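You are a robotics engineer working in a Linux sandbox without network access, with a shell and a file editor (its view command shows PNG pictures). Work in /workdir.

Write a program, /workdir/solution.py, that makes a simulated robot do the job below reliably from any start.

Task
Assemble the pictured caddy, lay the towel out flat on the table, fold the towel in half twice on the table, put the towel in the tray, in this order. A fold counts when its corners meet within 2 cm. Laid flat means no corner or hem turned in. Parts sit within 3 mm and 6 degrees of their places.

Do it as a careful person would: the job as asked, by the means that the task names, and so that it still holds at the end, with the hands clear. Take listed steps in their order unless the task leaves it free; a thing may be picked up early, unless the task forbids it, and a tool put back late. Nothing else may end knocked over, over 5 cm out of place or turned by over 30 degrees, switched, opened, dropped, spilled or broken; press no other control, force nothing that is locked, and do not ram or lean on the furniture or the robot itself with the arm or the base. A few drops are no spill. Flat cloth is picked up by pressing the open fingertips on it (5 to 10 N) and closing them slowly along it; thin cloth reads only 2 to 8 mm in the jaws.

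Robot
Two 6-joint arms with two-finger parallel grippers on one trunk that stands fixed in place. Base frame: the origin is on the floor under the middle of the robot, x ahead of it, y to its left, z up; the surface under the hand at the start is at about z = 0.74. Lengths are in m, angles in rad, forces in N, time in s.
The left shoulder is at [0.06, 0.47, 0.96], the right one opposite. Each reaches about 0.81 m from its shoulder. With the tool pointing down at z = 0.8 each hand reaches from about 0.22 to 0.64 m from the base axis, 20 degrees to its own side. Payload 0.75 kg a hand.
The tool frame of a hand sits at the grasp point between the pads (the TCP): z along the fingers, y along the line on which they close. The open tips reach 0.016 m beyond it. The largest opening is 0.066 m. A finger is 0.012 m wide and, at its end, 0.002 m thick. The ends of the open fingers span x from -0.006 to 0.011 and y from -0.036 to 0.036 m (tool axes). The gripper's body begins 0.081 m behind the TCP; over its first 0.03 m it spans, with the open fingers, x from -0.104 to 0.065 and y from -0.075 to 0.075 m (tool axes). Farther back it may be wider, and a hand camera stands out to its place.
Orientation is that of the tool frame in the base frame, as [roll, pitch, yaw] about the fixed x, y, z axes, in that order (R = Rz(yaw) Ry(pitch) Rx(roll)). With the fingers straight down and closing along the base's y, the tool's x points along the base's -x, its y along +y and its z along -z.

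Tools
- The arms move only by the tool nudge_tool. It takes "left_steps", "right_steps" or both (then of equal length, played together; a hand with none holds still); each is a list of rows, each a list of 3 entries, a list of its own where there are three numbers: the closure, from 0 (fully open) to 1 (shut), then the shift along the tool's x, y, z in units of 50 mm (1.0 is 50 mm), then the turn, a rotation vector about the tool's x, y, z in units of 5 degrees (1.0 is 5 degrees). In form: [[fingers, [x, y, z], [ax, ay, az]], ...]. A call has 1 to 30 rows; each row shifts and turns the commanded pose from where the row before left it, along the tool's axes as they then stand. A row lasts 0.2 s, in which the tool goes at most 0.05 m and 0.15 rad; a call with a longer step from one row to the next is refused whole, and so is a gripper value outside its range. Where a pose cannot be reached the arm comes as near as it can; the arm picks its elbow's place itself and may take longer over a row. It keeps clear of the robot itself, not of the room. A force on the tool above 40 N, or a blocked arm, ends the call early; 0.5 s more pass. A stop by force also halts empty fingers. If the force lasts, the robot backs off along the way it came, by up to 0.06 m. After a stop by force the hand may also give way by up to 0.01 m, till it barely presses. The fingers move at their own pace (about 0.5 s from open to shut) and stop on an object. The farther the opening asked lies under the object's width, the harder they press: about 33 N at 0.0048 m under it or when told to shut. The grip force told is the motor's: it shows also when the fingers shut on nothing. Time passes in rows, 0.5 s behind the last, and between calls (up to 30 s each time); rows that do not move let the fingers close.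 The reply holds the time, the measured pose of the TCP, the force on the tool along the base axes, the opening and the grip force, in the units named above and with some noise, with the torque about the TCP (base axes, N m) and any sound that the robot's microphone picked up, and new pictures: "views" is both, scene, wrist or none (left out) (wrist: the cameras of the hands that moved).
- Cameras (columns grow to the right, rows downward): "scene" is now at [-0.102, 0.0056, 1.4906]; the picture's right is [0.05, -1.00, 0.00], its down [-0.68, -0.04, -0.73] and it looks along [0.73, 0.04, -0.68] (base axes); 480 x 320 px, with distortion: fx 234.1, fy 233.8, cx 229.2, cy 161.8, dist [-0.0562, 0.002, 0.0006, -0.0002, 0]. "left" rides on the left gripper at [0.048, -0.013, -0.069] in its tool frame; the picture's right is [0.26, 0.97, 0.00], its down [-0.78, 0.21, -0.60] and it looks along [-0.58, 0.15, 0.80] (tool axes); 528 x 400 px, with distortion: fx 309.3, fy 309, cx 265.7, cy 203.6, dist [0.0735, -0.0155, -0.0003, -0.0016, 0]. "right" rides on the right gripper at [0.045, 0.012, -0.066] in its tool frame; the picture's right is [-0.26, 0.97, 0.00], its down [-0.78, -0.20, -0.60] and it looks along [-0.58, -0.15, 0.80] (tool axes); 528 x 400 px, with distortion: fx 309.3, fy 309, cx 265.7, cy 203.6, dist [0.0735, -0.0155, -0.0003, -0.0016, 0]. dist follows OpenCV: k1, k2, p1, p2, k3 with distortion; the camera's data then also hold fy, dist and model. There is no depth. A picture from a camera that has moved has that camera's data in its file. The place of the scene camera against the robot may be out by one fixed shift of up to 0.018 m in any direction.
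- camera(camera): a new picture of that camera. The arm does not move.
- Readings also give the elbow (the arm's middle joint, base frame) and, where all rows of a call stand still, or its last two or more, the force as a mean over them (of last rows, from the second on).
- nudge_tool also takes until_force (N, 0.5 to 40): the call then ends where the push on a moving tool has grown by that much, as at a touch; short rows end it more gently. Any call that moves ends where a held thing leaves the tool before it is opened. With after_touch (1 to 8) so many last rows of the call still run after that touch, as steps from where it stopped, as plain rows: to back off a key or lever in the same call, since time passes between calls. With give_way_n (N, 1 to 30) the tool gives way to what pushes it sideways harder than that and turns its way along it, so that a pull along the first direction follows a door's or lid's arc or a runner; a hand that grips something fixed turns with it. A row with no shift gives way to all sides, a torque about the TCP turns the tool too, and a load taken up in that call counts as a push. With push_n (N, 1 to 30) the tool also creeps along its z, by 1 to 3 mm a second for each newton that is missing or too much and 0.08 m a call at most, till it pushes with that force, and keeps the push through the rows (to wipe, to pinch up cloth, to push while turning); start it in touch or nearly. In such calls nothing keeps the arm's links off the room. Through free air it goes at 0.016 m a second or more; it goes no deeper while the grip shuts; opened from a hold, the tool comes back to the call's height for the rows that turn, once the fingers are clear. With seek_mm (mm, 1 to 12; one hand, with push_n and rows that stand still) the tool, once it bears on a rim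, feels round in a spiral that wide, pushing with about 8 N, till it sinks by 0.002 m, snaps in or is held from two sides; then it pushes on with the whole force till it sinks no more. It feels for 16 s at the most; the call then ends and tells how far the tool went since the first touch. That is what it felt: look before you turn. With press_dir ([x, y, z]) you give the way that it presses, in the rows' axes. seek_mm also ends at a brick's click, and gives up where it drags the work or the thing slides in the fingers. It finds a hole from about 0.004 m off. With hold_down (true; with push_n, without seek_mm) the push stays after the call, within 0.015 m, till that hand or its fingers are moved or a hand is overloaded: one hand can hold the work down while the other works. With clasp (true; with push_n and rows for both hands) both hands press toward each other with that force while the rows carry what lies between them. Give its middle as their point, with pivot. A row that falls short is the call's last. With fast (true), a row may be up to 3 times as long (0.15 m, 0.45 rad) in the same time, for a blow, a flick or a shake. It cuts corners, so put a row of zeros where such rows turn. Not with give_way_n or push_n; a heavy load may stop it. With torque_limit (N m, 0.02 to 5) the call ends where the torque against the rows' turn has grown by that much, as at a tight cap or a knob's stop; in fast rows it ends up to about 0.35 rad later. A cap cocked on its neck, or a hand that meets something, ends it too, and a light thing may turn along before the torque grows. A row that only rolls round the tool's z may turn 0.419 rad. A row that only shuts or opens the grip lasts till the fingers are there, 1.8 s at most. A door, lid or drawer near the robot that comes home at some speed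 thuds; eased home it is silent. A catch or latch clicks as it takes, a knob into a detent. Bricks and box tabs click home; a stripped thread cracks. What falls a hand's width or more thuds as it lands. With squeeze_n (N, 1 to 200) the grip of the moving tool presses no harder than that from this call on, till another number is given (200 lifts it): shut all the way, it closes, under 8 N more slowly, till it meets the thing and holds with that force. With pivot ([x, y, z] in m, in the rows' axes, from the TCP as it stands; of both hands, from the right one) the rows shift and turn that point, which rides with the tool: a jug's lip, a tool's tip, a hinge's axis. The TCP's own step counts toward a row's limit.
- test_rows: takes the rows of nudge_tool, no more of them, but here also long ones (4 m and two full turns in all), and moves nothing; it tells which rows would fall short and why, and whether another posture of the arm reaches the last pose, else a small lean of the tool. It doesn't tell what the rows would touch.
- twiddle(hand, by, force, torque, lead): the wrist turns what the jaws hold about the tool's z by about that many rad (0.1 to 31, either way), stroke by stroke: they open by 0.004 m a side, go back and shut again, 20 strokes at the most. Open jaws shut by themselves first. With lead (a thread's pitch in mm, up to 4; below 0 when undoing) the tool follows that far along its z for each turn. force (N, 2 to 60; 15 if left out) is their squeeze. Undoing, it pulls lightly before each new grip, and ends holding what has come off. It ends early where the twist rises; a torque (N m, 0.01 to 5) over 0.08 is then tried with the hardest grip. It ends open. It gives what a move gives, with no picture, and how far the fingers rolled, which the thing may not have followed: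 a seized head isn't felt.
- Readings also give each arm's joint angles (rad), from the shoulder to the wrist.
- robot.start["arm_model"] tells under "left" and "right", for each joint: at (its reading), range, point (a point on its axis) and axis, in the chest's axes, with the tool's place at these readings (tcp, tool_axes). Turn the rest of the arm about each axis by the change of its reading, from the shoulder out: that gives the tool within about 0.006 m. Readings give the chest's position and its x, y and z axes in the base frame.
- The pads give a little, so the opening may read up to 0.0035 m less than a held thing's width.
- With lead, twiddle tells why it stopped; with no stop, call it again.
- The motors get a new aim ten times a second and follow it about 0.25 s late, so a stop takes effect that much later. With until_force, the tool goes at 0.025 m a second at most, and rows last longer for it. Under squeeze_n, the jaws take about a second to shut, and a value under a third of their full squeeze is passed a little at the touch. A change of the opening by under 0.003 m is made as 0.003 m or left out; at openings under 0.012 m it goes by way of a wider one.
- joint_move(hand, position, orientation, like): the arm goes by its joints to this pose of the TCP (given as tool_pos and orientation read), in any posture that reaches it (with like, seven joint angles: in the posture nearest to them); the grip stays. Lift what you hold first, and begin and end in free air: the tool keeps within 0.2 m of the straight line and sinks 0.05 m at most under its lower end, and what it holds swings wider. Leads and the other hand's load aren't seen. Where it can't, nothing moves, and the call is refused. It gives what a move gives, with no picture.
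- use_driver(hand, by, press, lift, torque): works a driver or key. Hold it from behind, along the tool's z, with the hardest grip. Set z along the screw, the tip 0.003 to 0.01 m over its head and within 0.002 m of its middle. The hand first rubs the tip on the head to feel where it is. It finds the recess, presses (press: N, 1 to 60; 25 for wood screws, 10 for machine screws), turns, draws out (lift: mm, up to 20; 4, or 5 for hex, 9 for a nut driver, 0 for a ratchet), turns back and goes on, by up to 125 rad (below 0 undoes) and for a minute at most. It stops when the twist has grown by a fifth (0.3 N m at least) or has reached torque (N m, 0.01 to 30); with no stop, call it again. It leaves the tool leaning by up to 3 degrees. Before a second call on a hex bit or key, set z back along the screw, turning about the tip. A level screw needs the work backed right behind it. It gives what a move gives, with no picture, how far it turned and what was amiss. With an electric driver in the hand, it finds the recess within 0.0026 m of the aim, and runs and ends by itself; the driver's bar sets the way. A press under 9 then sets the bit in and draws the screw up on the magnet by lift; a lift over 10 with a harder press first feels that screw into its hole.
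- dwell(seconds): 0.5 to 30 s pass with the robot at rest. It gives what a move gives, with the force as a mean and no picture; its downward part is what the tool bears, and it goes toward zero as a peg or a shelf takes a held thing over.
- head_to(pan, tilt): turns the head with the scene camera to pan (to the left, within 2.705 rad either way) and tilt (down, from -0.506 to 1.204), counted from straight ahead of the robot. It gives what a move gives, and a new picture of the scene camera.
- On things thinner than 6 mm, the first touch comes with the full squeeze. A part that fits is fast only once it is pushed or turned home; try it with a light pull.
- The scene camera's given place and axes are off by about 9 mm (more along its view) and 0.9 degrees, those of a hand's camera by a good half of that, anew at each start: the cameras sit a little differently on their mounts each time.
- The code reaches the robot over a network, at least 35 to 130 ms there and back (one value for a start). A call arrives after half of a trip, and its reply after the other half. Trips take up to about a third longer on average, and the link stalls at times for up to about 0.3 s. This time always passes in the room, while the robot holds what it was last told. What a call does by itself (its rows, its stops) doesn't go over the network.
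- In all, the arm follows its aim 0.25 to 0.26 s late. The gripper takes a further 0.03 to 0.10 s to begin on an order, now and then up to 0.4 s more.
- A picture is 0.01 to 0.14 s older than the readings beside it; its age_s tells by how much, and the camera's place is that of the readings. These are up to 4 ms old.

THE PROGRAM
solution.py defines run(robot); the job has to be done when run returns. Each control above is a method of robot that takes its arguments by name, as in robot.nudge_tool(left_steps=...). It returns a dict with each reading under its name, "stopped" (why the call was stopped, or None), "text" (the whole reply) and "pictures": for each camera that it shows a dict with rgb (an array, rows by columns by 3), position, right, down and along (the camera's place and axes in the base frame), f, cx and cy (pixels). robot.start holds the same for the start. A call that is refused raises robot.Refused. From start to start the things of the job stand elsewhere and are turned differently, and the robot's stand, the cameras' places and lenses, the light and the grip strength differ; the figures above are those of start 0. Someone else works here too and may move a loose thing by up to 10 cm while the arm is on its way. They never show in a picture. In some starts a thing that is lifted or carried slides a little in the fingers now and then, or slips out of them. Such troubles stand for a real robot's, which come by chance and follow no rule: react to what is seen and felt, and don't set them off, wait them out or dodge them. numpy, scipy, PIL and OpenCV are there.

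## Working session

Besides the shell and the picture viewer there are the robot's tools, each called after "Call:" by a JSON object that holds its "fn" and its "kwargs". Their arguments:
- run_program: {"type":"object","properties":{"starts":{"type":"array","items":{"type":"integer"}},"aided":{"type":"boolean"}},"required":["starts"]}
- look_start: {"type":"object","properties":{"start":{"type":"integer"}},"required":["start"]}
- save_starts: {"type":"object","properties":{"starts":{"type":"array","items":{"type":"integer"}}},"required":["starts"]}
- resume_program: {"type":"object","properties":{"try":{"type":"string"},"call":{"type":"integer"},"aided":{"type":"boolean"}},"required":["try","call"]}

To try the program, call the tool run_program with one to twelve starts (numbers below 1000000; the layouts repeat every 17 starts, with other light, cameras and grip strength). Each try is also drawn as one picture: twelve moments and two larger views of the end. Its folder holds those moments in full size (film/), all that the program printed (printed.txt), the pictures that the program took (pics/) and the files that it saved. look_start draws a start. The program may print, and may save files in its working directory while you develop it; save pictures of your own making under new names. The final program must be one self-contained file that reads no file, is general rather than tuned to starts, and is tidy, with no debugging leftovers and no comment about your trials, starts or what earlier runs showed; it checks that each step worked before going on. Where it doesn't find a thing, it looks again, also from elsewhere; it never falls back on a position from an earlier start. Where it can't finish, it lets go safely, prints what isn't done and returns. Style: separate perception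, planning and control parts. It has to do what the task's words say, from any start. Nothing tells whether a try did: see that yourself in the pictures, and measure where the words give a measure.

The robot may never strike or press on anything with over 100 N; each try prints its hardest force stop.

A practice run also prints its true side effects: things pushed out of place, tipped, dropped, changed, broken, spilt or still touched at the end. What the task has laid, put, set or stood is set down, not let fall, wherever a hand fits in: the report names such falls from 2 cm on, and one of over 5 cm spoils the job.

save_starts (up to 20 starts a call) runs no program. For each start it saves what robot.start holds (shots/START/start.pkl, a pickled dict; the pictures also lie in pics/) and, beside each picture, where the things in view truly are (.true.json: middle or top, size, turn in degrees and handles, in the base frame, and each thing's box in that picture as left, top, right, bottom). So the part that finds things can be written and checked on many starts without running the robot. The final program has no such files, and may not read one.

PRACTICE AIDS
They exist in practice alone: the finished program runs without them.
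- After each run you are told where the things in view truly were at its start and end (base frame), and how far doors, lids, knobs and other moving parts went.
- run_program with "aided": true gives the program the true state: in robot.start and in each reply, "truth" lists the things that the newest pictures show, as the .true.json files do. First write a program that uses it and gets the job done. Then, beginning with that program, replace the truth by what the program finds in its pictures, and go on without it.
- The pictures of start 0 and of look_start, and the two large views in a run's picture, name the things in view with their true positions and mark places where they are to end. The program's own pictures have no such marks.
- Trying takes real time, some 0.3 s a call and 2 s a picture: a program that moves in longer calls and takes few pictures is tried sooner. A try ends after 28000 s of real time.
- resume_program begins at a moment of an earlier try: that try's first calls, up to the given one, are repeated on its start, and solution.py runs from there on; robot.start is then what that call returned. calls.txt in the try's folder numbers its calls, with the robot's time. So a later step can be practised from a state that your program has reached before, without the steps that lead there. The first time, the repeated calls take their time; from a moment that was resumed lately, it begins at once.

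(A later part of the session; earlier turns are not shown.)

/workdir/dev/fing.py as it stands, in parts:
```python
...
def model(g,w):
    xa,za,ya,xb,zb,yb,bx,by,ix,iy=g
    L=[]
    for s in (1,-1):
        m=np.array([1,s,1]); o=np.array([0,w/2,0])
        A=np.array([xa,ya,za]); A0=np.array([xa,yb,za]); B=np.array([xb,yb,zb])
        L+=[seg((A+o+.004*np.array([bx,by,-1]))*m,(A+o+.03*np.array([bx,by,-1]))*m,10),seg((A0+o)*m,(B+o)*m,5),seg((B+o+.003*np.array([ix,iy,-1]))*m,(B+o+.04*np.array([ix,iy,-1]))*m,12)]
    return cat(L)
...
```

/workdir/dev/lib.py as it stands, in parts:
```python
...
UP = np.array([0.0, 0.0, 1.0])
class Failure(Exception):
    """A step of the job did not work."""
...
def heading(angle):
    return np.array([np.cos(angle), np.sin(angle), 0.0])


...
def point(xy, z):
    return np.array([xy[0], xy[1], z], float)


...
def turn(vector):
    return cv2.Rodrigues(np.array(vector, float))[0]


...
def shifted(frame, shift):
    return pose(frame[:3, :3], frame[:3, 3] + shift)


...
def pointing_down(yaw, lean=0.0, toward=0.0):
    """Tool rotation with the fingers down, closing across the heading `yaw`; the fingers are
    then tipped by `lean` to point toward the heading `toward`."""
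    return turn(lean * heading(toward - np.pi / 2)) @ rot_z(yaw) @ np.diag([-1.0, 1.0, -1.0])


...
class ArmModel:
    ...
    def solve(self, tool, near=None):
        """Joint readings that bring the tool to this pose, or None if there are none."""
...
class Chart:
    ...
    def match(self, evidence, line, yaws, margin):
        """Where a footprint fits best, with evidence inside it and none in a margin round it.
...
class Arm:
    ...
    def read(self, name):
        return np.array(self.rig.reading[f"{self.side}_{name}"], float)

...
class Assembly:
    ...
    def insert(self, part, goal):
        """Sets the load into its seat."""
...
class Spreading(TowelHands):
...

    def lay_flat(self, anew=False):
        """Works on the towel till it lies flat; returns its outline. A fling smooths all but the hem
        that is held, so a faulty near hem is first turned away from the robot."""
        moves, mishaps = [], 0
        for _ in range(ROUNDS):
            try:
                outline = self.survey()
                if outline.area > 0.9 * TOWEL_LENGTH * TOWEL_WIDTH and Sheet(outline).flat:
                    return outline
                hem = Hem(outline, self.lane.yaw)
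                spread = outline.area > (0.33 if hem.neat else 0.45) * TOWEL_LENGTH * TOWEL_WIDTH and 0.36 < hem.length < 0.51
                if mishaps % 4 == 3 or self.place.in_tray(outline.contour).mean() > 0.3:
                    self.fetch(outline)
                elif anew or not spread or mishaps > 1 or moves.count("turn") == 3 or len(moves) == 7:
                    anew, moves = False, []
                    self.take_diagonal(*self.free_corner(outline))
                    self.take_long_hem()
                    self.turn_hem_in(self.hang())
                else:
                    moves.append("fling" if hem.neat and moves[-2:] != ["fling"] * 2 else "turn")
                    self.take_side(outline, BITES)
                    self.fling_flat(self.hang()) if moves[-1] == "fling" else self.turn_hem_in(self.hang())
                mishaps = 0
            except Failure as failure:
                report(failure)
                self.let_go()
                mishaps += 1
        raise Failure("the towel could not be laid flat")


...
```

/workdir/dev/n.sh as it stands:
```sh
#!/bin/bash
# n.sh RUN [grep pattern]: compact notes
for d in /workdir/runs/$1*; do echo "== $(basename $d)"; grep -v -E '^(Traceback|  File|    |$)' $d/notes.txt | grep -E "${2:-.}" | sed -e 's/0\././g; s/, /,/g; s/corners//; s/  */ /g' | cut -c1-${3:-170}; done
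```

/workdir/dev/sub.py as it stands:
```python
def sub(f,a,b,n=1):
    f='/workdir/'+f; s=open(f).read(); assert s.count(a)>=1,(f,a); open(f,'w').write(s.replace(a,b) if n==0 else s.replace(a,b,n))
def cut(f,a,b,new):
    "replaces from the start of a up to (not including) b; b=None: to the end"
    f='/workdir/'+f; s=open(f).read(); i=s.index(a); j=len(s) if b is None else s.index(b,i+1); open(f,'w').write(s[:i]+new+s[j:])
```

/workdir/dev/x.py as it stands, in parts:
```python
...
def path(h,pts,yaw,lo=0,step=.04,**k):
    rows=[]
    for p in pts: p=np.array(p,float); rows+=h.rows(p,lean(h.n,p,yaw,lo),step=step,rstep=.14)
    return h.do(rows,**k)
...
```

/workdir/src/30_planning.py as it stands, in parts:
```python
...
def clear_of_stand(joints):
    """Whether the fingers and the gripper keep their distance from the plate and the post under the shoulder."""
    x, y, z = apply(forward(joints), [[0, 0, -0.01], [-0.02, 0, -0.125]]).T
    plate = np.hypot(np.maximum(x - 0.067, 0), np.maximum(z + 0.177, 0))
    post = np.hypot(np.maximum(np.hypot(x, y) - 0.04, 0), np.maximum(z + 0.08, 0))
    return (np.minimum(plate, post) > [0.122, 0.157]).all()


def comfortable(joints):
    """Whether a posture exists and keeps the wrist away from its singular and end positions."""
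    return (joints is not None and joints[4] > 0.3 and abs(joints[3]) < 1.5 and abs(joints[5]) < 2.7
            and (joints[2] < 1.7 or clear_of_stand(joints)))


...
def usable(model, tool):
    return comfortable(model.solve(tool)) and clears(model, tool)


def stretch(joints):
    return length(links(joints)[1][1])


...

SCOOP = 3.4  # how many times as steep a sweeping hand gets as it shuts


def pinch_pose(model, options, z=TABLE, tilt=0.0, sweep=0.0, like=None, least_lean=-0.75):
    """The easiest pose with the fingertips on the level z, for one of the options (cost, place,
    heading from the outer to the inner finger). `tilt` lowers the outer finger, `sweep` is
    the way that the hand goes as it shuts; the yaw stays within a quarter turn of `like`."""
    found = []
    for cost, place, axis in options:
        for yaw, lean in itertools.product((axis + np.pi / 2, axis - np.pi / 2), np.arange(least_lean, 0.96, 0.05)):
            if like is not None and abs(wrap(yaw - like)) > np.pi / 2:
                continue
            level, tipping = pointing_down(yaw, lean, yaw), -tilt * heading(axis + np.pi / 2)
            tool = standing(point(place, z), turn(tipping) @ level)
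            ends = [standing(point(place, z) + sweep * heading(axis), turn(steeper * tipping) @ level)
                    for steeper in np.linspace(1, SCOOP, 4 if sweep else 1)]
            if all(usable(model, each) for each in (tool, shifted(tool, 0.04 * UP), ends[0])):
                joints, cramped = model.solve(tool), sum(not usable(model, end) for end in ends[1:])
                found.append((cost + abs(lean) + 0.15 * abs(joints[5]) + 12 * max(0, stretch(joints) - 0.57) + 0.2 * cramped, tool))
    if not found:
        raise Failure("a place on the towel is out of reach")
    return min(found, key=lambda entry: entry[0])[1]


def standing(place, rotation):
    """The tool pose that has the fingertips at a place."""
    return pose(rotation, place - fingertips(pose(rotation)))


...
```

```bash
cd /workdir; for s in 1 2 4 15 22; do dev/n.sh 054_start$s\$ 2>/dev/null; grep -E 'free|pinch|tail|RETRY|MOVE|peak|diagonal|hem|hang' runs/054_start$s/notes.txt | sed -e 's/0\././g; s/, /,/g; s/  */ /g; s/<- put_towel_away//; s/lay_flat//' | cut -c1-130 | head -48; echo; done 2>&1 | grep -v '^==\|No such' | head -230
```

```text
 free [675,399] 95 .8
 pinch # 18 l [38,-6] at [636,386] ax 119 lean 9 w .0 c 3 [46,16,-8] []
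 pinch # 26 l [38,-6] at [637,391] ax 128 lean 12 w .002 c 3 [39,13,2] []
 tail [101,133] dist 236 angle 138
 tail [106,89] dist 203 angle 134
 pinch # 49 l [38,-6] at [341,327] ax 117 lean 3 w .0101 c 0 [-11,-94,-13] []
 tail [194,147] dist 146 angle 93
 pinch # 66 l [38,-6] at [367,261] ax 44 lean 3 w .0035 c 2 [-2,-2,3] []
 tail [158,59] dist 194 angle 87
RETRY # 77 no corner of the towel was caught <-  take_diagonal
 free [697,255] 97 1.8
 pinch # 91 l [38,-6] at [644,231] ax 29 lean 20 w .0039 c 2 [-43,21,1] []
 tail [201,63] dist 155 angle 132
 pinch # 109 l [38,-6] at [397,313] ax 97 lean 3 w .0078 c 1 [28,-98,-8] []
 tail [317,81] dist 58 angle 83
 pinch # 127 l [38,-6] at [491,254] ax 26 lean 3 w .0031 c 3 [-3,1,1] []
 tail [187,-2] dist 204 angle 134
RETRY # 138 no corner of the towel was caught <-  take_diagonal
 free [718,317] 83 .6
 pinch # 151 l [38,-6] at [683,313] ax 78 lean 23 w .0023 c 3 [2,-14,8] []
 tail [191,120] dist 148 angle 117
 pinch # 168 l [38,-6] at [397,357] ax 107 lean 3 w .0023 c 1 [-4,-19,-8] []
 tail [301,196] dist 74 angle 142
 pinch # 187 l [38,-6] at [387,219] ax 51 lean 3 w .002 c 3 [12,41,-12] []
 tail [169,5] dist 214 angle 58
RETRY # 198 no corner of the towel was caught <-  take_diagonal
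 pinch # 206 l [40,12] at [406,251] ax 90 lean 0 w .0023 c 0 [-6,0,-12] [[4,-52,-12],[33,25,-12]]
MOVE fetch
 free [380,306] 99 1.1
 pinch # 224 l [38,-6] at [422,306] ax 108 lean 3 w .0023 c 3 [-34,-48,3] []
 tail [195,-6] dist 203 angle 117
 pinch # 242 l [38,-6] at [394,237] ax 42 lean 3 w .0023 c 1 [18,-33,-4] [[-13,29,29]]
 tail [194,103] dist 149 angle 122
 pinch # 261 l [38,-6] at [354,274] ax 13 lean 3 w .002 c 3 [20,-27,-10] [[-18,42,7]]
 tail [119,84] dist 224 angle 123
 tail [96,45] dist 212 angle 113
 self.take_diagonal(*self.free_corner(outline))
 File "solution.py",line 2557,in take_diagonal

 free [463,145] 76 1.1
 pinch # 18 l [38,-6] at [459,170] ax 11 lean 3 w .0027 c 1 [29,-39,-6] []
 tail [201,78] dist 148 angle 84
 pinch # 36 l [38,-6] at [343,171] ax 29 lean 3 w .0027 c 3 [-6,22,24] []
 tail [252,77] dist 103 angle 105
 pinch # 54 l [38,-6] at [352,190] ax 29 lean 3 w .0036 c 1 [17,-21,-12] [[-35,20,11],[-13,38,-12]]
 tail [161,92] dist 183 angle 157
RETRY # 65 no corner of the towel was caught <-  take_diagonal
 free [669,255] 80 1.1
 pinch # 78 l [38,-6] at [631,256] ax 47 lean 15 w .0018 c 0 [-2,20,12] [[-16,-26,11]]
 tail [36,37] dist 319 angle 89
 pinch # 90 r [38,-6] at [311,44] ax 147 lean 4 w .0021 c 2 [-18,-26,7] [[26,45,5]]
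diagonal # 95 t 249 [[526,435,92],[386,269,3],[525,-82,90],[264,83,1]] open .5 top .844
 hem 384 wav 9 [173,94] False area .6
 peak [261,80] 90
 pinch # 105 r [38,-6] at [293,108] ax 149 lean 18 w .0012 c 3 [-15,-19,14] []
 stop # 107 stopped in row 3 (left hand): the force on the tool changed by as much
 hang [380,385] [-2.0,1.0,-2.0]
MOVE turn 380
 hem 463 wav 16 [109,90] False area .73
 hem 463 wav 16 [109,90] False area .73
 pinch # 122 l [38,-6] at [316,414] ax -2 lean 3 w .0018 c 1 [9,24,14] []
 pinch # 123 r [38,-6] at [288,23] ax 178 lean 3 w .0024 c 2 [-17,-20,-3] []
 hang [417,423] [3.0,-9.0,1.0]
MOVE turn 417
 hem 437 wav 25 [95,116] False area .74
 hem 437 wav 25 [95,116] False area .74
 pinch # 138 l [38,-6] at [306,396] ax 5 lean 3 w .0027 c 0 [-13,27,-8] []
 pinch # 139 r [38,-6] at [315,32] ax -175 lean 3 w .0018 c 3 [9,-42,10] []
 hang [416,422] [-6.0,-8.0,-6.0]
MOVE turn 416
 hem 453 wav 21 [112,81] False area .78
 hem 453 wav 21 [112,81] False area .78
 pinch # 154 l [38,-6] at [318,404] ax -3 lean 3 w .0018 c 1 [4,20,24] []
 pinch # 155 r [38,-6] at [302,15] ax 177 lean 3 w .003 c 2 [-15,-26,3] []
 stop # 157 stopped in row 8 (left hand): the force on the tool changed by as much
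 hang [393,399] [-2.0,-.0,-2.0]
MOVE turn 393
 hem 454 wav 20 [87,100] False area .75
 free [298,450] 91 .5
 pinch # 177 l [38,-6] at [338,434] ax 88 lean 3 w .0018 c 0 [-10,20,12] []
 tail [121,70] dist 227 angle 95
 pinch # 191 r [38,-6] at [407,9] ax 93 lean 7 w .0003 c 3 [-15,41,-4] [[-47,36,-8]]
 pinch # 197 r [38,-6] at [400,39] ax 81 lean 9 w .003 c 3 [-4,2,3] [[-37,-12,-6]]
diagonal # 200 t 517 [[494,419,107],[375,341,21],[533,-58,1],[521,-54,96]] open .37 top .854
 hem 403 wav 23 [112,147] False area .61
 peak [378,349] 102
 pinch # 210 l [38,-6] at [389,305] ax -13 lean 3 w .0018 c 1 [15,26,25] []

 free [637,518] 86 .3
 pinch # 17 l [38,-6] at [595,522] ax 65 lean 3 w .0022 c 3 [24,-6,23] []
 tail [106,46] dist 249 angle 93
 tail [86,54] dist 235 angle 91
 tail [84,61] dist 220 angle 92
 pinch # 56 l [38,-6] at [303,239] ax 39 lean 3 w .0031 c 0 [-46,9,-8] []
 tail [297,170] dist 54 angle 67
 pinch # 73 l [38,-6] at [372,322] ax 66 lean 3 w .0018 c 0 [-25,10,6] [[44,31,9]]
 tail [123,55] dist 230 angle 101
 tail [83,82] dist 223 angle 139
 pinch # 96 r [38,-6] at [355,137] ax 177 lean 32 w .007 c 2 [-24,47,27] []
diagonal # 99 t 270 [[528,487,62],[526,165,56],[483,38,66],[459,94,1]] open .27 top .852
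 hem 468 wav 10 [76,127] False area .41
RETRY # 99 the towel did not open along its diagonal <-  take_long_hem upper_peak
 hem 385 wav 8 [93,127] False area .3
 free [404,531] 94 .7
 pinch # 120 l [38,-6] at [439,518] ax 78 lean 3 w .0025 c 0 [-19,2,27] []
 tail [128,95] dist 213 angle 115
 pinch # 138 l [38,-6] at [316,239] ax 67 lean 3 w .0029 c 3 [29,66,-12] []
 tail [178,72] dist 173 angle 96
 pinch # 156 l [38,-6] at [292,256] ax 51 lean 3 w .0025 c 1 [0,40,-13] [[41,-39,-13]]
 tail [241,46] dist 133 angle 77
RETRY # 167 no corner of the towel was caught <-  take_diagonal
 free [306,259] 89 .7
 pinch # 182 l [38,-6] at [327,228] ax 27 lean 3 w .002 c 3 [2,-46,-14] []
 tail [266,67] dist 98 angle 133
 pinch # 200 l [38,-6] at [365,251] ax 12 lean 3 w .0018 c 1 [-4,16,11] [[28,44,-12]]
 tail [359,74] dist 63 angle 110
 pinch # 218 l [38,-6] at [420,395] ax 115 lean 3 w .0025 c 0 [3,2,0] [[9,-34,-11]]
 tail [309,138] dist 30 angle 100
RETRY # 229 no corner of the towel was caught <-  take_diagonal
 pinch # 237 l [40,12] at [369,297] ax 90 lean 0 w .002 c 1 [39,-64,-7] []
MOVE fetch
 free [264,306] 98 1.1
 pinch # 254 l [38,-6] at [298,294] ax 46 lean 3 w .002 c 3 [3,28,-11] []
 self.take_diagonal(*self.free_corner(outline))
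 File "solution.py",line 2555,in take_diagonal
 if self.take_tail():
 File "solution.py",line 2538,in take_tail
 tail,outline = self.trail(self.lane.at(.01,across),run)

 free [470,342] 90 .7
 pinch # 16 l [38,-6] at [480,322] ax 82 lean 3 w .002 c 3 [48,-13,-15] []
 tail [142,42] dist 218 angle 104
 pinch # 35 l [38,-6] at [281,104] ax -11 lean 3 w .0002 c 0 [-40,-32,-13] []
 pinch # 43 l [38,-6] at [276,107] ax -9 lean 3 w .0 c 0 [-37,-28,-6] []
 pinch # 49 l [30,-6] at [288,74] ax 88 lean 5 w .0023 c 0 [-58,-4,-13] []
 tail [178,142] dist 162 angle 120
 pinch # 66 l [38,-6] at [289,6] ax 86 lean 3 w .0 c 2 [-22,-32,-11] []
 pinch # 73 l [38,-6] at [288,10] ax -56 lean 3 w .002 c 2 [-28,-32,7] []
 tail [126,80] dist 221 angle 79
 pinch # 85 r [38,-6] at [394,-35] ax 137 lean 3 w .0027 c 0 [-4,-23,26] []
diagonal # 88 t 232 [[533,-165,119],[489,-3,1],[507,283,115],[470,93,4]] open .18 top .859
 hem 539 wav 36 [59,108] False area .33
RETRY # 88 the towel did not open along its diagonal <-  take_long_hem upper_peak
 hem 469 wav 38 [98,121] False area .26
 free [459,-143] 84 1.5
 pinch # 109 l [38,-6] at [536,-66] ax 23 lean 49 w .0 c 0 [-91,-93,-7] []
 pinch # 118 l [38,-6] at [442,-102] ax 14 lean 35 w .0025 c 0 [-2,-39,21] []
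 tail [111,122] dist 229 angle 96
 pinch # 129 r [38,-6] at [361,22] ax 118 lean 7 w .002 c 2 [-39,-13,10] []
diagonal # 132 t 342 [[538,278,67],[431,210,3],[540,-162,115],[353,9,1]] open .31 top .855
 peak [366,12] 93
 pinch # 141 r [38,-6] at [386,48] ax 152 lean 15 w .0018 c 3 [-21,-14,-4] []
 stop # 143 stopped in row 4 (left hand): the force on the tool changed by as much
 hang [318,322] [-8.0,5.0,-7.0]
MOVE turn 318
 hem 352 wav 27 [160,56] False area .55
 free [554,-82] 88 .3
RETRY # 156 a place on the towel is out of reach <-  take_diagonal take_tip tip_pinch edge_pinch pinch_pose
 hem 350 wav 27 [158,55] False area .55
 free [570,-74] 66 .4
RETRY # 168 a place on the towel is out of reach <-  take_diagonal take_tip tip_pinch edge_pinch pinch_pose
 hem 351 wav 27 [156,56] False area .55
 free [567,-77] 66 .3
RETRY # 178 a place on the towel is out of reach <-  take_diagonal take_tip tip_pinch edge_pinch pinch_pose
 hem 348 wav 28 [158,57] False area .55
 pinch # 188 l [40,12] at [371,256] ax 90 lean 0 w .0025 c 1 [23,-11,-10] []
MOVE fetch
 free [391,4] 83 1.9
 pinch # 204 l [38,-6] at [406,-3] ax 42 lean 7 w .0025 c 3 [-11,14,-16] []
 tail [258,88] dist 94 angle 112
 pinch # 222 l [38,-6] at [355,17] ax 80 lean 3 w .0025 c 1 [19,26,-10] []
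 tail [290,31] dist 114 angle 97
 pinch # 239 l [38,-6] at [355,6] ax 59 lean 3 w .0063 c 3 [37,30,-13] []
 tail [244,29] dist 141 angle 128
RETRY # 250 no corner of the towel was caught <-  take_diagonal
 free [392,-29] 103 .9
 pinch # 262 l [38,-6] at [352,-4] ax 61 lean 3 w .0016 c 1 [69,56,-9] []

 free [544,125] 98 2.1
 pinch # 17 l [38,-6] at [492,136] ax 86 lean 3 w .003 c 2 [34,40,29] []
 tail [253,137] dist 86 angle 68
 pinch # 35 l [38,-6] at [429,122] ax 89 lean 3 w .003 c 2 [-24,2,21] [[30,-18,-1]]
 tail [221,69] dist 135 angle 76
 pinch # 52 l [38,-6] at [389,63] ax 63 lean 3 w .003 c 0 [48,20,-16] []
 tail [117,47] dist 238 angle 127
 pinch # 64 r [38,-6] at [451,-32] ax 59 lean 3 w .0019 c 3 [-29,51,-9] []
diagonal # 67 t 179 [[480,300,1],[549,415,6],[509,-34,19],[582,-115,52]] open .27 top .856
 hem 445 wav 35 [101,94] False area .58
 peak [484,299] 102
 pinch # 77 l [38,-6] at [495,258] ax 9 lean 3 w .0024 c 0 [-18,1,-10] []
 stop # 79 stopped in row 3 (left hand): the force on the tool changed by as much
 hang [374,378] [-5.0,2.0,-6.0]
MOVE turn 374
 hem 372 wav 39 [149,86] False area .41
 free [545,-60] 76 1.2
 pinch # 97 l [38,-6] at [542,-57] ax 38 lean 43 w .0019 c 3 [7,-1,-5] []
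 tail [117,66] dist 233 angle 120
 pinch # 108 r [38,-6] at [453,-1] ax 75 lean 7 w .0027 c 1 [-25,-8,-1] [[-33,9,7]]
diagonal # 111 t 296 [[365,19,1],[586,-127,86],[448,249,6],[556,362,115]] open .45 top .855
 left peak on top # 111 False
 peak [363,20] 87
 pinch # 121 r [38,-6] at [392,48] ax 154 lean 15 w .0032 c 0 [-14,-25,-5] []
 stop # 123 stopped in row 3 (left hand): the force on the tool changed by as much
 hang [380,385] [-7.0,3.0,-6.0]
MOVE turn 380
 hem 363 wav 7 [131,104] False area .63
 hem 363 wav 7 [131,104] False area .63
 pinch # 136 l [38,-6] at [387,296] ax -11 lean 3 w .0016 c 2 [53,12,-13] []
 pinch # 137 r [38,-6] at [336,22] ax 169 lean 3 w .0019 c 1 [-6,-15,34] []
 stop # 139 stopped in row 3 (left hand): the force on the tool changed by as much
 hang [285,286] [-1.0,5.0,-6.0]
MOVE turn 285
 hem 439 wav 42 [89,89] False area .63
 hem 439 wav 42 [89,89] False area .63
 pinch # 153 l [38,-6] at [348,377] ax 5 lean 3 w .0022 c 3 [-11,19,22] []
 pinch # 154 r [38,-6] at [364,20] ax -175 lean 3 w .0027 c 0 [1,-23,7] []
 stop # 156 stopped in row 3 (left hand): the force on the tool changed by as much
 hang [364,363] [-7.0,3.0,-7.0]
MOVE turn 364
 hem 419 wav 7 [142,98] False area .67
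 hem 419 wav 7 [142,98] False area .67
 pinch # 169 l [38,-6] at [381,364] ax 3 lean 3 w .0027 c 2 [8,32,-5] []
 pinch # 170 r [38,-6] at [404,-4] ax -177 lean 3 w .0016 c 1 [-2,-30,16] []
 stop # 172 stopped in row 14 (left hand): the force on the tool changed by as muc
 hang [400,406] [-8.0,-1.0,-8.0]
MOVE turn 400
```

```bash
cd /workdir; for r in 054_start3 054_start26 054_start10; do echo == $r; awk '/FLAT/{p=1} p' runs/$r/notes.txt | grep -v -E 'closeup|strict|hem |^  File|^    ' | sed -e 's/0\././g; s/, /,/g; s/  */ /g; s/<- put_towel_away//' | cut -c1-165 | head -52 | tail -42; done
```

```text
== 054_start3
 sheet [480,168,469,167] yaw 4 flaw 4 blunt [5,3,4,3] ang [92,89,99,90] area .51
DONE fold_sheet # 92 t 223 {'10': [25,28],'32': [7,17]} .51
MOVE drag -102
survey # 107 t 291 [[302,93,1],[315,114,13],[765,135,2],[765,138,1]] open .44 top .776
DONE turn_strip # 107 t 291 {'10': [25,27],'32': [3,3]} .44
 strip [[54,160],[55,-8],[506,30],[478,139]]
 pinch # 116 l [32,-6] at [310,247] ax 180 lean 6 w .0024 c 1 [-6,-146,10] []
 pinch # 117 r [32,-6] at [310,113] ax 180 lean 31 w .0021 c 0 [-9,-11,-8] [[-1,-6,16]]
 left_out # 118 False
 left_out # 119 True
 before wipe # 120 t 311 [[313,97,1],[322,102,25],[764,133,2],[764,136,1]] open .42 top .776
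 tips [[323,108,9]]
 pinch # 132 r [32,-6] at [310,128] ax 178 lean 32 w .0021 c 0 [-1,-12,12] [[-6,-13,33]]
 left_out # 133 False
 far # 136 [[475,243],[470,82]] guess [[471,262],[472,101]] true [[390,115],[392,112],[473,79],[473,81]]
 before wipe # 138 t 344 [[450,94,26],[452,86,45],[481,77,5],[480,79,1]] open .26 top .785
 tips [[453,231,13],[449,106,14]]
survey # 144 t 357 [[468,82,9],[487,83,2],[480,78,2],[480,79,1]] open .26 top .758
 sheet [170,239,169,230] yaw 2 flaw 6 blunt [4,3,6,4] ang [85,95,95,90] area .25
DONE fold_strip # 144 t 357 {'10': [19,20],'20': [13,14],'21': [9,9],'30': [12,15],'31': [8,8],'32': [1,1]} .26
MOVE drag -96
survey # 158 t 401 [[316,133,7],[328,110,2],[322,115,2],[324,115,1]] open .26 top .759
 sheet [245,177,228,165] yaw 8 flaw 9 blunt [6,5,8,6] ang [89,96,94,79] area .25
DONE turn_packet # 158 t 401 {'10': [26,26],'20': [19,20],'21': [8,8],'30': [20,21],'31': [6,6],'32': [2,2]} .26
 tray at [471,-82,740] -.27 goal [471,-82,740]
 stop # 163 stopped in row 5 (left hand): the force on the tool passed its limit a
 pinch # 170 l [40,-6] at [308,335] ax 5 lean 12 w .0032 c 0 [18,-194,10] []
 pinch # 171 r [40,-6] at [326,136] ax 5 lean 24 w .0014 c 1 [-3,-14,-7] [[-1,6,17],[-9,-13,-8],[-10,-14,-10]]
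 before wipe # 172 t 423 [[329,138,28],[326,118,4],[320,119,3],[319,118,1]] open .25 top .777
 tips [[311,331,18],[329,132,11]]
 stop # 179 stopped in row 5 (left hand): the force on the tool passed its limit a
 pinch # 186 l [40,-6] at [303,338] ax 7 lean 12 w .0024 c 0 [19,-211,14] []
 pinch # 187 r [40,-6] at [326,139] ax 7 lean 24 w .0028 c 1 [-5,-17,-5] [[-2,-10,21],[-9,-15,-8],[-7,-17,-9]]
 before wipe # 188 t 444 [[327,128,31],[324,121,5],[320,123,2],[322,121,1]] open .25 top .777
 tips [[307,339,17],[329,137,10]]
 stop # 195 stopped in row 6 (left hand): the force on the tool passed its limit a
 pinch # 202 l [40,-6] at [301,337] ax 4 lean 17 w .0024 c 0 [21,-198,4] []
 pinch # 203 r [40,-6] at [314,141] ax 4 lean 24 w .0028 c 0 [1,-1,8] [[7,-26,2],[3,-16,3],[-13,-18,-11]]
 before wipe # 204 t 466 [[325,138,20],[331,113,14],[327,123,15],[311,121,1]] open .25 top .777
 tips [[304,336,16],[323,139,12]]
RETRY # 207 a side of the towel could not be pinched up <- stow put_in_tray take_side
survey # 214 t 483 [[295,133,1],[315,112,1],[312,122,3],[311,119,1]] open .27 top .759
== 054_start26
FLAT # 197 t 496 {} .99
 sheet [467,329,473,334] yaw -4 flaw 7 blunt [4,3,5,5] ang [89,89,87,100] area 1.02
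 sheet [467,329,473,334] yaw -4 flaw 7 blunt [4,3,5,5] ang [89,89,87,100] area 1.02
 stop # 205 stopped in row 3 (left hand): the force on the tool passed its limit a
 pinch # 211 l [30,-6] at [308,495] ax -4 lean 12 w .0016 c 0 [0,28,13] []
 pinch # 212 r [30,-6] at [280,83] ax 176 lean 7 w .0019 c 3 [-5,-18,17] []
 far # 215 [[444,528],[457,61]] guess [[444,524],[446,56]] true [[365,523],[440,527],[451,56],[363,66]]
 before wipe # 217 t 547 [[438,526,13],[445,527,1],[456,55,1],[446,64,19]] open .51 top .762
 tips [[428,500,7],[443,88,11]]
survey # 223 t 560 [[440,528,5],[444,528,1],[455,55,1],[459,62,7]] open .51 top .755
 sheet [477,158,473,173] yaw 2 flaw 7 blunt [5,4,7,2] ang [86,94,85,91] area .51
DONE fold_sheet # 223 t 560 {'10': [4,6],'32': [8,10]} .51
MOVE drag -100
survey # 237 t 621 [[777,165,5],[777,162,1],[323,47,1],[329,46,8]] open .51 top .754
 sheet [170,476,165,472] yaw 17 flaw 9 blunt [4,4,7,7] ang [98,91,93,86] area .51
MOVE drag -18
survey # 248 t 649 [[769,86,5],[769,83,1],[293,70,1],[299,69,7]] open .5 top .755
 sheet [170,483,166,470] yaw 3 flaw 10 blunt [6,3,8,9] ang [92,91,87,81] area .52
DONE turn_strip # 248 t 649 {'10': [3,5],'32': [6,9]} .5
 strip [[47,204],[49,34],[531,48],[517,214]]
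 pinch # 258 l [32,-6] at [301,227] ax -179 lean 6 w .0022 c 2 [-5,-147,6] []
 pinch # 259 r [32,-6] at [303,101] ax -179 lean 32 w .0027 c 2 [-5,-21,12] [[-6,-28,8]]
 left_out # 260 False
 left_out # 261 False
 far # 264 [[534,223],[517,56]] guess [[505,242],[506,74]] true [[515,62],[515,58],[422,81],[422,74]]
 before wipe # 266 t 682 [[520,63,3],[519,59,1],[494,61,29],[498,55,24]] open .26 top .78
 tips [[509,205,13],[498,83,18]]
survey # 272 t 697 [[519,62,3],[519,58,1],[520,66,13],[521,55,8]] open .26 top .762
 sheet [173,241,168,241] yaw -4 flaw 6 blunt [5,6,6,7] ang [86,86,84,88] area .27
DONE fold_strip # 272 t 697 {'10': [4,4],'20': [4,11],'21': [8,14],'30': [7,9],'31': [4,8],'32': [11,12]} .26
Traceback (most recent call last):
RuntimeError: time limit

wall 2403 cpu 43
== 054_start10
DONE fold_sheet # 121 t 288 {'10': [32,36],'32': [9,9]} .49
MOVE drag -101
survey # 135 t 352 [[336,25,9],[307,41,6],[774,59,1],[765,54,1]] open .43 top .776
 sheet [157,470,122,471] yaw 0 flaw 23 blunt [4,4,6,12] ang [96,125,112,64] area .45
MOVE drag -1
survey # 146 t 379 [[351,32,7],[326,49,7],[792,49,1],[783,44,1]] open .44 top .775
 sheet [165,466,129,473] yaw -1 flaw 22 blunt [4,4,2,11] ang [92,128,110,65] area .47
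DONE turn_strip # 146 t 379 {'10': [30,30],'32': [10,10]} .44
 strip [[30,180],[32,15],[498,30],[503,159]]
 pinch # 154 l [32,-6] at [335,182] ax 179 lean 6 w .0021 c 1 [3,-133,-1] []
 pinch # 155 r [32,-6] at [336,56] ax 179 lean 32 w .0021 c 1 [0,-3,4] [[-1,-19,18]]
 left_out # 156 False
 left_out # 157 False
 far # 160 [[595,188],[561,22]] guess [[566,196],[565,27]] true [[484,31],[483,47],[570,39],[560,34]]
 before wipe # 162 t 410 [[534,31,25],[542,48,15],[583,30,2],[576,25,1]] open .25 top .786
 tips [[569,176,17],[543,51,11]]
survey # 168 t 423 [[572,21,7],[556,48,10],[583,30,1],[576,24,1]] open .26 top .785
 sheet [177,239,173,220] yaw -17 flaw 10 blunt [4,4,5,8] ang [109,96,96,77] area .26
DONE fold_strip # 168 t 423 {'10': [31,32],'20': [14,15],'21': [32,34],'30': [5,8],'31': [31,33],'32': [9,9]} .26
MOVE drag -78
survey # 182 t 467 [[354,46,4],[373,69,9],[366,38,1],[358,43,1]] open .25 top .783
 sheet [247,185,219,161] yaw 6 flaw 9 blunt [5,5,4,7] ang [98,90,95,85] area .26
DONE turn_packet # 182 t 467 {'10': [30,30],'20': [14,15],'21': [32,33],'30': [5,6],'31': [30,31],'32': [9,9]} .25
 tray at [531,-178,740] -.03 goal [531,-178,740]
 pinch # 189 l [40,-6] at [354,258] ax 4 lean 9 w .0035 c 1 [12,-195,-8] []
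 pinch # 190 r [40,-6] at [366,64] ax 4 lean 12 w .0018 c 1 [0,14,6] [[0,-12,16],[-5,-15,-1],[-1,-11,13]]
 left_out # 191 False
 before wipe # 192 t 484 [[380,47,18],[380,72,8],[375,43,1],[379,47,15]] open .25 top .783
 tips [[380,58,2]]
 pinch # 202 r [40,-6] at [357,69] ax 9 lean 14 w .0018 c 1 [-1,10,8] [[0,-13,17],[-6,-20,-2],[1,-15,13]]
 before wipe # 203 t 501 [[373,51,20],[372,74,11],[367,44,1],[374,49,16]] open .25 top .782
 tips [[373,64,3]]
 pinch # 213 r [40,-6] at [352,70] ax 8 lean 19 w .0021 c 1 [0,7,4] [[-4,-12,21],[-9,-26,-5],[-10,-23,-1]]
 before wipe # 214 t 518 [[362,56,28],[366,75,11],[357,42,2],[356,45,6]] open .25 top .782
 tips [[366,67,7]]
RETRY # 217 a side of the towel could not be pinched up <- stow put_in_tray take_side
survey # 224 t 536 [[330,53,15],[348,78,7],[341,44,1],[333,45,5]] open .26 top .782
 tray at [531,-178,740] -.03 goal [531,-178,740]
survey # 225 t 536 [[330,53,15],[348,78,7],[341,44,1],[333,45,5]] open .26 top .782
RETRY # 225 the towel does not lie in the tray  stow
survey # 226 t 536 [[330,53,15],[348,78,7],[341,44,1],[333,45,5]] open .26 top .782
 free [334,44] 88 .5
```

```bash
cd /workdir; cat > dev/t104.py <<'E'
# after each turn: the two near true corners (spacing, heights), with the hang span and what came before
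import re,glob,sys,ast
import numpy as np
for f in sorted(sum([glob.glob(f'/workdir/runs/{r}_start*/notes.txt') for r in sys.argv[1:]],[])):
    L=open(f).read().split('\n'); op=None
    for i,l in enumerate(L):
        if m:=re.match(r'survey # (\d+) t \d+ (\[\[.*\]\]) open (\S+)',l):
            c=np.array(ast.literal_eval(m[2]))
            if any(x.startswith('MOVE turn') for x in L[i-2:i]) and op and op>.9:
                k=np.argsort(c[:,0])[:2]; k=k[np.argsort(-c[k,1])]; hem=next((x for x in L[i:i+4] if x.startswith('  hem')),'')
                print(f.split('/')[3][:3],f.split('start')[1].split('/')[0].rjust(2),m[1].rjust(4),'before',op,[x for x in L[i-2:i] if x.startswith('MOVE')][0],k,c[k].tolist(),'len',round(np.linalg.norm(c[k[0],:2]-c[k[1],:2])),hem)
            op=float(m[3]) if m[3]!='None' else None
E
python3 dev/t104.py 048 050 051 054 | cut -c1-170
```

```text
048 18  300 before 0.97 MOVE turn 431 [1 2] [[329, 482, 19], [355, 19, 7]] len 464   hem 476 wav 9 [108, 101] False area 0.77
048 20  137 before 0.99 MOVE turn 431 [3 0] [[280, 543, 11], [307, 75, 1]] len 469   hem 474 wav 2 [106, 92] True area 0.78
048 24  106 before 0.94 MOVE turn 431 [3 0] [[335, 447, 20], [334, -17, 1]] len 464   hem 477 wav 10 [120, 90] False area 0.8
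050 13  196 before 0.99 MOVE turn 432 [3 0] [[333, 388, 19], [367, -62, 1]] len 451   hem 482 wav 16 [130, 87] False area 0.74
050 17  151 before 0.96 MOVE turn 432 [3 0] [[303, 427, 23], [324, -36, 1]] len 463   hem 483 wav 16 [101, 93] False area 0.8
050 20  189 before 0.97 MOVE turn 423 [2 1] [[325, 563, 1], [338, 95, 1]] len 468   hem 465 wav 6 [90, 80] True area 0.68
050 22  159 before 0.93 MOVE turn 424 [2 1] [[377, 416, 1], [401, -50, 1]] len 467   hem 467 wav 24 [99, 83] False area 0.73
050 22  273 before 0.95 MOVE turn 424 [2 1] [[373, 412, 1], [381, -62, 1]] len 474   hem 474 wav 5 [91, 94] True area 0.74
050 27  291 before 0.98 MOVE turn 420 [1 2] [[378, 460, 1], [382, 21, 9]] len 439   hem 440 wav 23 [95, 84] False area 0.65
051  1   97 before 0.93 MOVE turn 427 [2 1] [[344, 519, 1], [316, 48, 1]] len 472   hem 472 wav 3 [93, 88] True area 0.85
051  1  171 before 0.93 MOVE turn 432 [3 0] [[325, 501, 14], [316, 29, 1]] len 472   hem 470 wav 3 [98, 95] True area 0.89
051 10  417 before 0.97 MOVE turn 424 [2 1] [[361, 510, 3], [335, 48, 6]] len 463   hem 466 wav 10 [92, 127] False area 0.72
051 15  163 before 0.98 MOVE turn 425 [0 3] [[274, 366, 5], [290, -85, 1]] len 451   hem 471 wav 9 [91, 124] False area 0.75
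051 15  352 before 0.98 MOVE turn 425 [0 3] [[284, 367, 4], [299, -83, 1]] len 450   hem 474 wav 9 [87, 135] False area 0.84
051 16  159 before 0.92 MOVE turn 424 [3 0] [[319, 392, 17], [346, -71, 1]] len 464   hem 475 wav 15 [104, 115] True area 0.79
051 16  216 before 0.97 MOVE turn 424 [2 1] [[326, 392, 5], [374, -64, 1]] len 459   hem 460 wav 4 [91, 119] True area 0.77
051 22  122 before 0.98 MOVE turn 424 [3 0] [[407, 375, 1], [371, -64, 1]] len 440   hem 468 wav 18 [93, 93] False area 0.79
051  4   97 before 0.99 MOVE turn 432 [2 1] [[312, 568, 1], [305, 105, 1]] len 463   hem 461 wav 12 [99, 128] False area 0.81
051  4  154 before 0.98 MOVE turn 426 [2 1] [[312, 547, 1], [320, 75, 1]] len 472   hem 471 wav 3 [97, 95] True area 0.68
051  6  311 before 0.98 MOVE turn 432 [1 2] [[316, 425, 16], [301, -26, 2]] len 451   hem 470 wav 10 [108, 91] True area 0.79
051  6  369 before 0.98 MOVE turn 424 [0 3] [[311, 463, 3], [299, 4, 1]] len 459   hem 477 wav 3 [86, 111] True area 0.8
054  0  232 before 0.93 MOVE turn 421 [0 3] [[307, 454, 4], [324, -6, 1]] len 460   hem 469 wav 16 [94, 106] False area 0.76
054 16   98 before 0.96 MOVE turn 381 [3 0] [[437, 335, 11], [380, -51, 1]] len 390   hem 444 wav 23 [103, 87] False area 0.62
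054 16  159 before 0.95 MOVE turn 381 [3 0] [[347, 376, 16], [319, -79, 1]] len 456   hem 460 wav 4 [131, 90] False area 0.82
```

```bash
cd /workdir; cp -r src /tmp/src_054; cat dev/sub.py; cat dev/build.py; cat dev/ex.py; sed -n 255,266p src/54_towel.py; cat dev/t100.py; sed -n 1,200p dev/fake.py
```

```text
def sub(f,a,b,n=1):
    f='/workdir/'+f; s=open(f).read(); assert s.count(a)>=1,(f,a); open(f,'w').write(s.replace(a,b) if n==0 else s.replace(a,b,n))
def cut(f,a,b,new):
    "replaces from the start of a up to (not including) b; b=None: to the end"
    f='/workdir/'+f; s=open(f).read(); i=s.index(a); j=len(s) if b is None else s.index(b,i+1); open(f,'w').write(s[:i]+new+s[j:])
# build.py final  -> solution.py from src/ ; build.py NAME -> library + dev/exp/NAME.py (dev wrapper)
import sys,glob
src=[open(f).read().strip('\n') for f in sorted(glob.glob('/workdir/src/*.py'))]
lib='\n\n\n'.join(src)+'\n'
open('/workdir/dev/lib.py','w').write(lib)
if len(sys.argv)>1:
    if sys.argv[1]=='final': open('/workdir/solution.py','w').write(lib)
    else:
        open('/workdir/solution.py','w').write(lib+'\n\n'+open('/workdir/dev/wrap.py').read()+'\n'+open('/workdir/dev/tw.py').read()+'\n'+open('/workdir/dev/ex.py').read()+'\n'+open('/workdir/dev/cw.py').read()+'\n'+open(f'/workdir/dev/exp/{sys.argv[1]}.py').read())
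def tc(w): w.rig.look(); return apply(w.toMine,w.rig.robot.truth['towel']['own_corners'])
def slide(rig,moves,z,press=0,speed=.04):
    ms=[]; P={}
    for a,(p,q,ax) in moves.items():
        P[a]=T=pinch_pose(a.model,[(cost,p,way) for cost,way in swerves(ax,1.2)],TABLE+z)
        ms.append(a.plan().goto(shifted(T,.04*UP),opening=0.0).line(T,.05).wait(1,press=press).wait(1))
    rig.play(*ms)
    note('   down',[(mm(a.tips-[0,0,TABLE]),float(a.read('mean force')[2])) for a in moves])
    rig.play(*[a.plan().line(shifted(P[a],point(q-p,0)),speed) for a,(p,q,ax) in moves.items()])
    note('   end',[(mm(a.tips-[0,0,TABLE]),float(a.read('ft_force')[2])) for a in moves])
    rig.play(*[a.plan().wait(1,press=0).shift(.06*UP,opening=.03) for a in moves])
def peek(a,target,off,roll=None):
    for r in ([roll] if roll is not None else [0,.5,-.5,1,-1,1.5,-1.5,2,-2]):
        T=gaze(a.camera.pose(),target+off,target,r)
        if comfortable(a.model.solve(T)): return a.rig.play(a.plan().goto(T,opening=a.opening and OPENING),look=True)[0]
    note('no peek')
            tail, outline = self.trail(self.lane.at(0.01, across), run)
            if length(tail.place - self.left.tips[:2]) < 0.22:
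                return False
            with contextlib.suppress(Failure):
                self.take_tip(self.right, tail, outline)
                return True
            if self.right.tips[2] < TABLE + 0.2:
                self.withdraw([self.right])
            miss = np.clip([0.07, 0.06] - self.lane.local(tail.place), -0.04, 0.06)
            run, across = run + miss[0], across + miss[1]
        raise Failure("the towel's tail did not come within reach")

# with lib.py = a dev build: run the stages on recorded pictures, with the hooks
from fake import *
import os,re; os.chdir('/tmp/dry'); open('notes.txt','w')
rig0,V,T=load('051_start26'); sc=lambda n:[v for v in V['scene'] if v.call<=n][-1]; hv=lambda s,n:[v for v in V[s] if v.call<=n][-1]
rig,w=dry('051_start26'); lib.W=w; rig.robot.truth=T; rig.robot.n=0; Arm.width=property(lambda s:max(.0045,s.opening))
cur=[121,0]; rig.look=lambda:sc(cur[0]); Arm.look=lambda s:hv(s.side,166); play=rig.play
def play2(*ms,look=False,**o):
    play(*ms,look=look,**o); return [hv(m.arm.side,cur[1]) for m in ms]
rig.play=play2
S=Spreading(w); F=Folding(w); L,R=F.arms
def closely(s,poses): rig.play(*[a.plan().swing(backed_off(a.model,T,.12),.25,opening=OPENING) for a,T in poses.items()]); return [O[0]]*len(poses)
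TowelHands.look_closely=closely; O=[F.survey()]; cur[1]=135
def attempt(f):
    try: return f()
    except Failure as e: print('F',e); F.let_go()
o=attempt(S.lay_flat if 0 else S.survey); print(Sheet(o).flat); lib._laid(o,S)
attempt(lambda:(S.take_side(o,BITES),S.fling_flat(S.hang())))
sh=Sheet(o); cur[0]=150; sh=attempt(lambda:F.advance(sh,F.fold_sheet,(.468,.165))); cur[0]=158
sh=attempt(lambda:F.turn_strip(sh)); O[0]=sh.outline; cur[:]=180,173
sh=attempt(lambda:F.advance(sh,F.fold_strip,(.165,.234))); cur[0]=198
sh=attempt(lambda:F.advance(sh,F.turn_packet,(.234,.165))); O[0]=sh.outline; cur[0]=240
attempt(lambda:F.stow(sh))
cur[0]=8; O[0]=o=S.survey(); attempt(lambda:S.take_diagonal(o.tips()[0],o)); attempt(S.take_long_hem); attempt(lambda:S.fetch(o))
# kinematic dry run: a robot that reaches every command exactly, to test planning code without the simulator
from d import *
import lib
OLD=Arm.joints,Arm.width,Arm.read
def dry(run,call=None):
    Arm.joints,Arm.width,Arm.read=OLD
    rig,V,T=load(run); w=rig.w; J={a:resting_posture(a.side) for a in (rig.left,rig.right)}
    Arm.joints=property(lambda s:J[s]); Arm.width=property(lambda s:max(.002,s.opening)); Arm.read=lambda s,n:np.array([0,0,20.])
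    def play(*ms,look=False,**o):
        for m in ms:
            Q=np.array([s[0] for s in m.steps]); jump=np.abs(np.diff(Q,axis=0)).max()
            if jump>(.6 if o.get('fast') else .3): print('   jump',m.arm.side,round(jump,2),(i:=np.abs(np.diff(Q,axis=0)).max(1).argmax()),len(Q),Q[i].round(2),Q[i+1].round(2),fingertips(m.arm.model.tool(Q[i])))
            J[m.arm],m.arm.opening,m.arm.press=m.steps[-1]
        rig.time+=max(len(m.steps) for m in ms)*.2+1
        return [None]*len(ms)
    def grip(arms,op,rows,**o):
        for a in arms: a.opening=op
    rig.play=play; rig.grip=grip; rig.time=0; rig.J=J; rig.look=lambda:None
    return rig,w
class Rect:
    "stands for an outline: a rectangle"
    def __init__(s,c): s.c=np.array(c)[:,:2]; s.poly=np.float32(s.c*1000)
    def border(s,inner,inward):
        P=inner[:2]+np.arange(.02,-.07,-.001)[:,None]*heading(inward)[:2]; k=[i for i,p in enumerate(P) if cv2.pointPolygonTest(s.poly,tuple(p*1000),False)>0]
        return P[k[-1]] if k else inner[:2]
    def corner(s,near,*a): return s.c[np.linalg.norm(s.c-near[:2],axis=1).argmin()]
    area=.1
def sheet(lane,a0,a1,c0,c1):
    class S: pass
    s=S(); s.corners=np.array([lane.at(*p)[:2] for p in ((a0,c1),(a0,c0),(a1,c0),(a1,c1))]); s.yaw=lane.yaw; s.sides=np.array([c1-c0,a1-a0]*2); s.axis=lane.yaw+np.pi/2*(c1-c0>a1-a0); s.outline=Rect(s.corners); return s
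def rect(lane,a0,c0,deep,wide,yaw=0):
    s=sheet(lane,0,deep,0,wide); o=lane.at(a0,c0)[:2]; s.corners=o+(s.corners-lane.at(0,0)[:2])@rot_z(yaw)[:2,:2].T; s.yaw+=yaw; s.axis+=yaw; s.outline=Rect(s.corners); return s
if __name__=='__main__':
    for n in (sys.argv[1:] or (0,1,2,3,4,5,8,16)):
        rig,w=dry(sorted(glob.glob(f'/workdir/runs/0[2-4]?_start{n}'))[-1].split('/')[-1]); S=Spreading(w); F=Folding(w); L,R=rig.left,rig.right; lane=S.lane; print('==',n)
        cur=[None]; Arm.width=property(lambda s:max(.0045,s.opening))
        def closely(s,poses):
            rig.play(*[a.plan().swing(backed_off(a.model,T,.12),.25,opening=OPENING) for a,T in poses.items()]); return [cur[0]]*len(poses)
        TowelHands.look_closely=closely; lib.Outline=lambda *a:None; lib.far_corners=lambda o,g,y:g+[0,.02]; lib.left_out=lambda *a:False; Arm.look=lambda s:None; lib.Sheet=lambda o:rect(lane,*(lane.local(R.tips)-[.03,.047]),.468,.165,0); TowelHands.outline=TowelHands.survey=lambda s:cur[0]
        lib.Hem=lambda o,y:type('H',(),{'corners':o.c[:2].copy()})
        if not hasattr(lib,'_so'):
            lib._so=lib.smooth_out
            def so(rig,arms,o): print('      wipe',[next((way for way in (WIPE, 0.018, 0.01,0) if feasible(wiping, arm, way * o)), None) for arm in arms]); lib._so(rig,arms,o)
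            lib.smooth_out=so
        def step(name,f):
            t=rig.time
            try: f(); print('  ',name,'ok',round(rig.time-t),[(lane.local(a.tips).round(3).tolist(),round(np.degrees(np.arccos(min(1,-a.tool[2,2]))))) for a in (L,R)])
            except Failure as e: print('  ',name,'FAIL',e)
        def rest():
            w.rest(L,R); L.opening=R.opening=OPENING
        s=sheet(lane,.06,.3,0,.468); cur[0]=s.outline
        step('side',lambda:S.take_side(s.outline,BITES)); step('fling',lambda:S.fling_flat(S.hang())); rest()
        S.take_side(s.outline,BITES); step('hem',lambda:S.turn_hem_in(S.hang())); rest()
        step('slide',lambda:S.slide_corner(L,lane.at(.004,.49))); rest(); step('slideR',lambda:S.slide_corner(R,lane.at(.004,0))); rest()
        for a in (R,): rig.play(a.plan().swing(a.plan().reach(point(w.tray.place,TABLE+.03)+[-.08,.07,0],pointing_down(0)),opening=0)); step('laydown',lambda:S.lay_down(a)); rest()
        s=sheet(lane,.045,.375,0,.468); cur[0]=s.outline; step('fold1',lambda:F.fold_sheet(s)); rest()
        s=sheet(lane,.035,.2,0,.468); step('turn',lambda:F.turn_strip(s))
        c=lane.local(R.tips)[1]-.047
        a0=lane.local(R.tips)[0]-.03; rest(); s=rect(lane,a0,c,.468,.165,.05); cur[0]=s.outline; step('fold2',lambda:F.fold_strip(s))
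        far=lane.local(R.tips)[0]; s=sheet(lane,far-.234,far,c,c+.165); rest(); step('packet',lambda:F.turn_packet(s)); rest()
        c=max(.1,.085-lane.frame[1,3])-.07; s=sheet(lane,.04,.21,c,c+.235); cur[0]=s.outline; home=w.tray.place; g=F.handy_place(); print('    shift',(g-home).round(3),'gap',s.corners[1,1]-g[1]-.12)
        def moved(s): rest(); w.tray=Body(TRAY,pose(rot_z(w.tray.yaw),G[0]))
        G=[g]; Folding.survey=moved; step('trayL',lambda:F.slide_tray(g)); G=[home]; step('trayR',lambda:F.slide_tray(home)); G=[g]; F.slide_tray(g); del Folding.survey
        step('tray',lambda:F.put_in_tray(s)); print('     in tray',[apply(inverse(w.tray.pose()),a.tips).round(3) for a in (L,R)]); rest()
```

```bash
cd /workdir; cat > /tmp/e.py <<'E'
import sys; sys.path.insert(0,'/workdir/dev')
from sub import *
P='src/30_planning.py'; C='src/42_cloth.py'; T='src/54_towel.py'
sub(P,'''    return (joints is not None and joints[4] > 0.3 and abs(joints[3]) < 1.5 and abs(joints[5]) < 2.7
            and (joints[2] < 1.7 or clear_of_stand(joints)))''','''    return joints is not None and joints[4] > 0.3 and abs(joints[3]) < 1.5 and abs(joints[5]) < 2.7 and clear_of_stand(joints)''')
cut(P,'SCOOP = 3.4','def pinch_pose','')
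cut(P,'            level, tipping = pointing_down','    if not found:\n        raise Failure("a place on the towel','''            tool = standing(point(place, z), turn(-tilt * heading(axis + np.pi / 2)) @ pointing_down(yaw, lean, yaw))
            if all(usable(model, shifted(tool, shift)) for shift in (0 * UP, 0.04 * UP, sweep * heading(axis))):
                joints = model.solve(tool)
                found.append((cost + abs(lean) + 0.15 * abs(joints[5]) + 12 * max(0, stretch(joints) - 0.57), tool))
''')
E
python3 /tmp/e.py; sed -n '/def sweeping/,/def carry/p' /tmp/src_051/42_cloth.py; grep -n SCOOP dev/exp/w10.py src/* dev/tw.py
```

```text
def sweeping(arm, tool, opening, press):
    """A motion that shuts the fingers of a tilted hand so that the higher one stays where it presses
    on the cloth, while the lower one sweeps over the table and turns the edge up against it."""
    side, tilt = np.sign(tool[2, 1]), abs(tool[2, 1])
    arm.opening = width = arm.width
    start, motion = arm.tool, arm.plan().wait(1, press=press)
    pivot, axis = apply(start, [0, side * width / 2, FINGER_TIP]), unit(np.cross(side * tool[:3, 1], UP))
    for gap in np.linspace(width, 0, int(width / 0.005) + 2)[1:]:
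        more = tilt * opening * (1 / max(gap, opening / 2) - 1 / max(width, opening / 2))
        rotation = turn(more * axis) @ start[:3, :3]
        motion.line(pose(rotation, pivot - rotation @ [0, side * gap / 2, FINGER_TIP]), rows=1, opening=gap)
    return motion


def pinch(rig, poses, bite):
    """Presses the open fingers of some arms down astride an edge of the cloth, shuts them slowly
    and eases off. Cloth that slides on the fingers meanwhile ends a call, which is then taken up again."""
    opening, sweep = bite.opening, bite.sweep
    press_down(rig, poses, opening)
    presses = {arm: arm.press for arm in poses}
    for _ in range(4 if sweep else 0):
        with contextlib.suppress(Stopped):
            if sweeps := [sweeping(arm, tool, opening, presses[arm]) for arm, tool in poses.items() if arm.width > 0.012]:
                rig.play(*sweeps)
            break
    rig.grip(list(poses), 0.0, 1 if sweep else 4)
    lifted = {arm: shifted(arm.tool, 0.012 * UP) for arm in poses}
    for _ in range(2):
        with contextlib.suppress(Stopped):
            return rig.play(*[arm.plan().wait(1, press=0).line(tool, 0.06) for arm, tool in lifted.items()])


def carry(rig, routes, speed=0.15, rotations=None, rows=None, **options):
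src/42_cloth.py:44:        more = tilt * opening * (1 / max(gap, opening / SCOOP) - 1 / max(width, opening / SCOOP))
```

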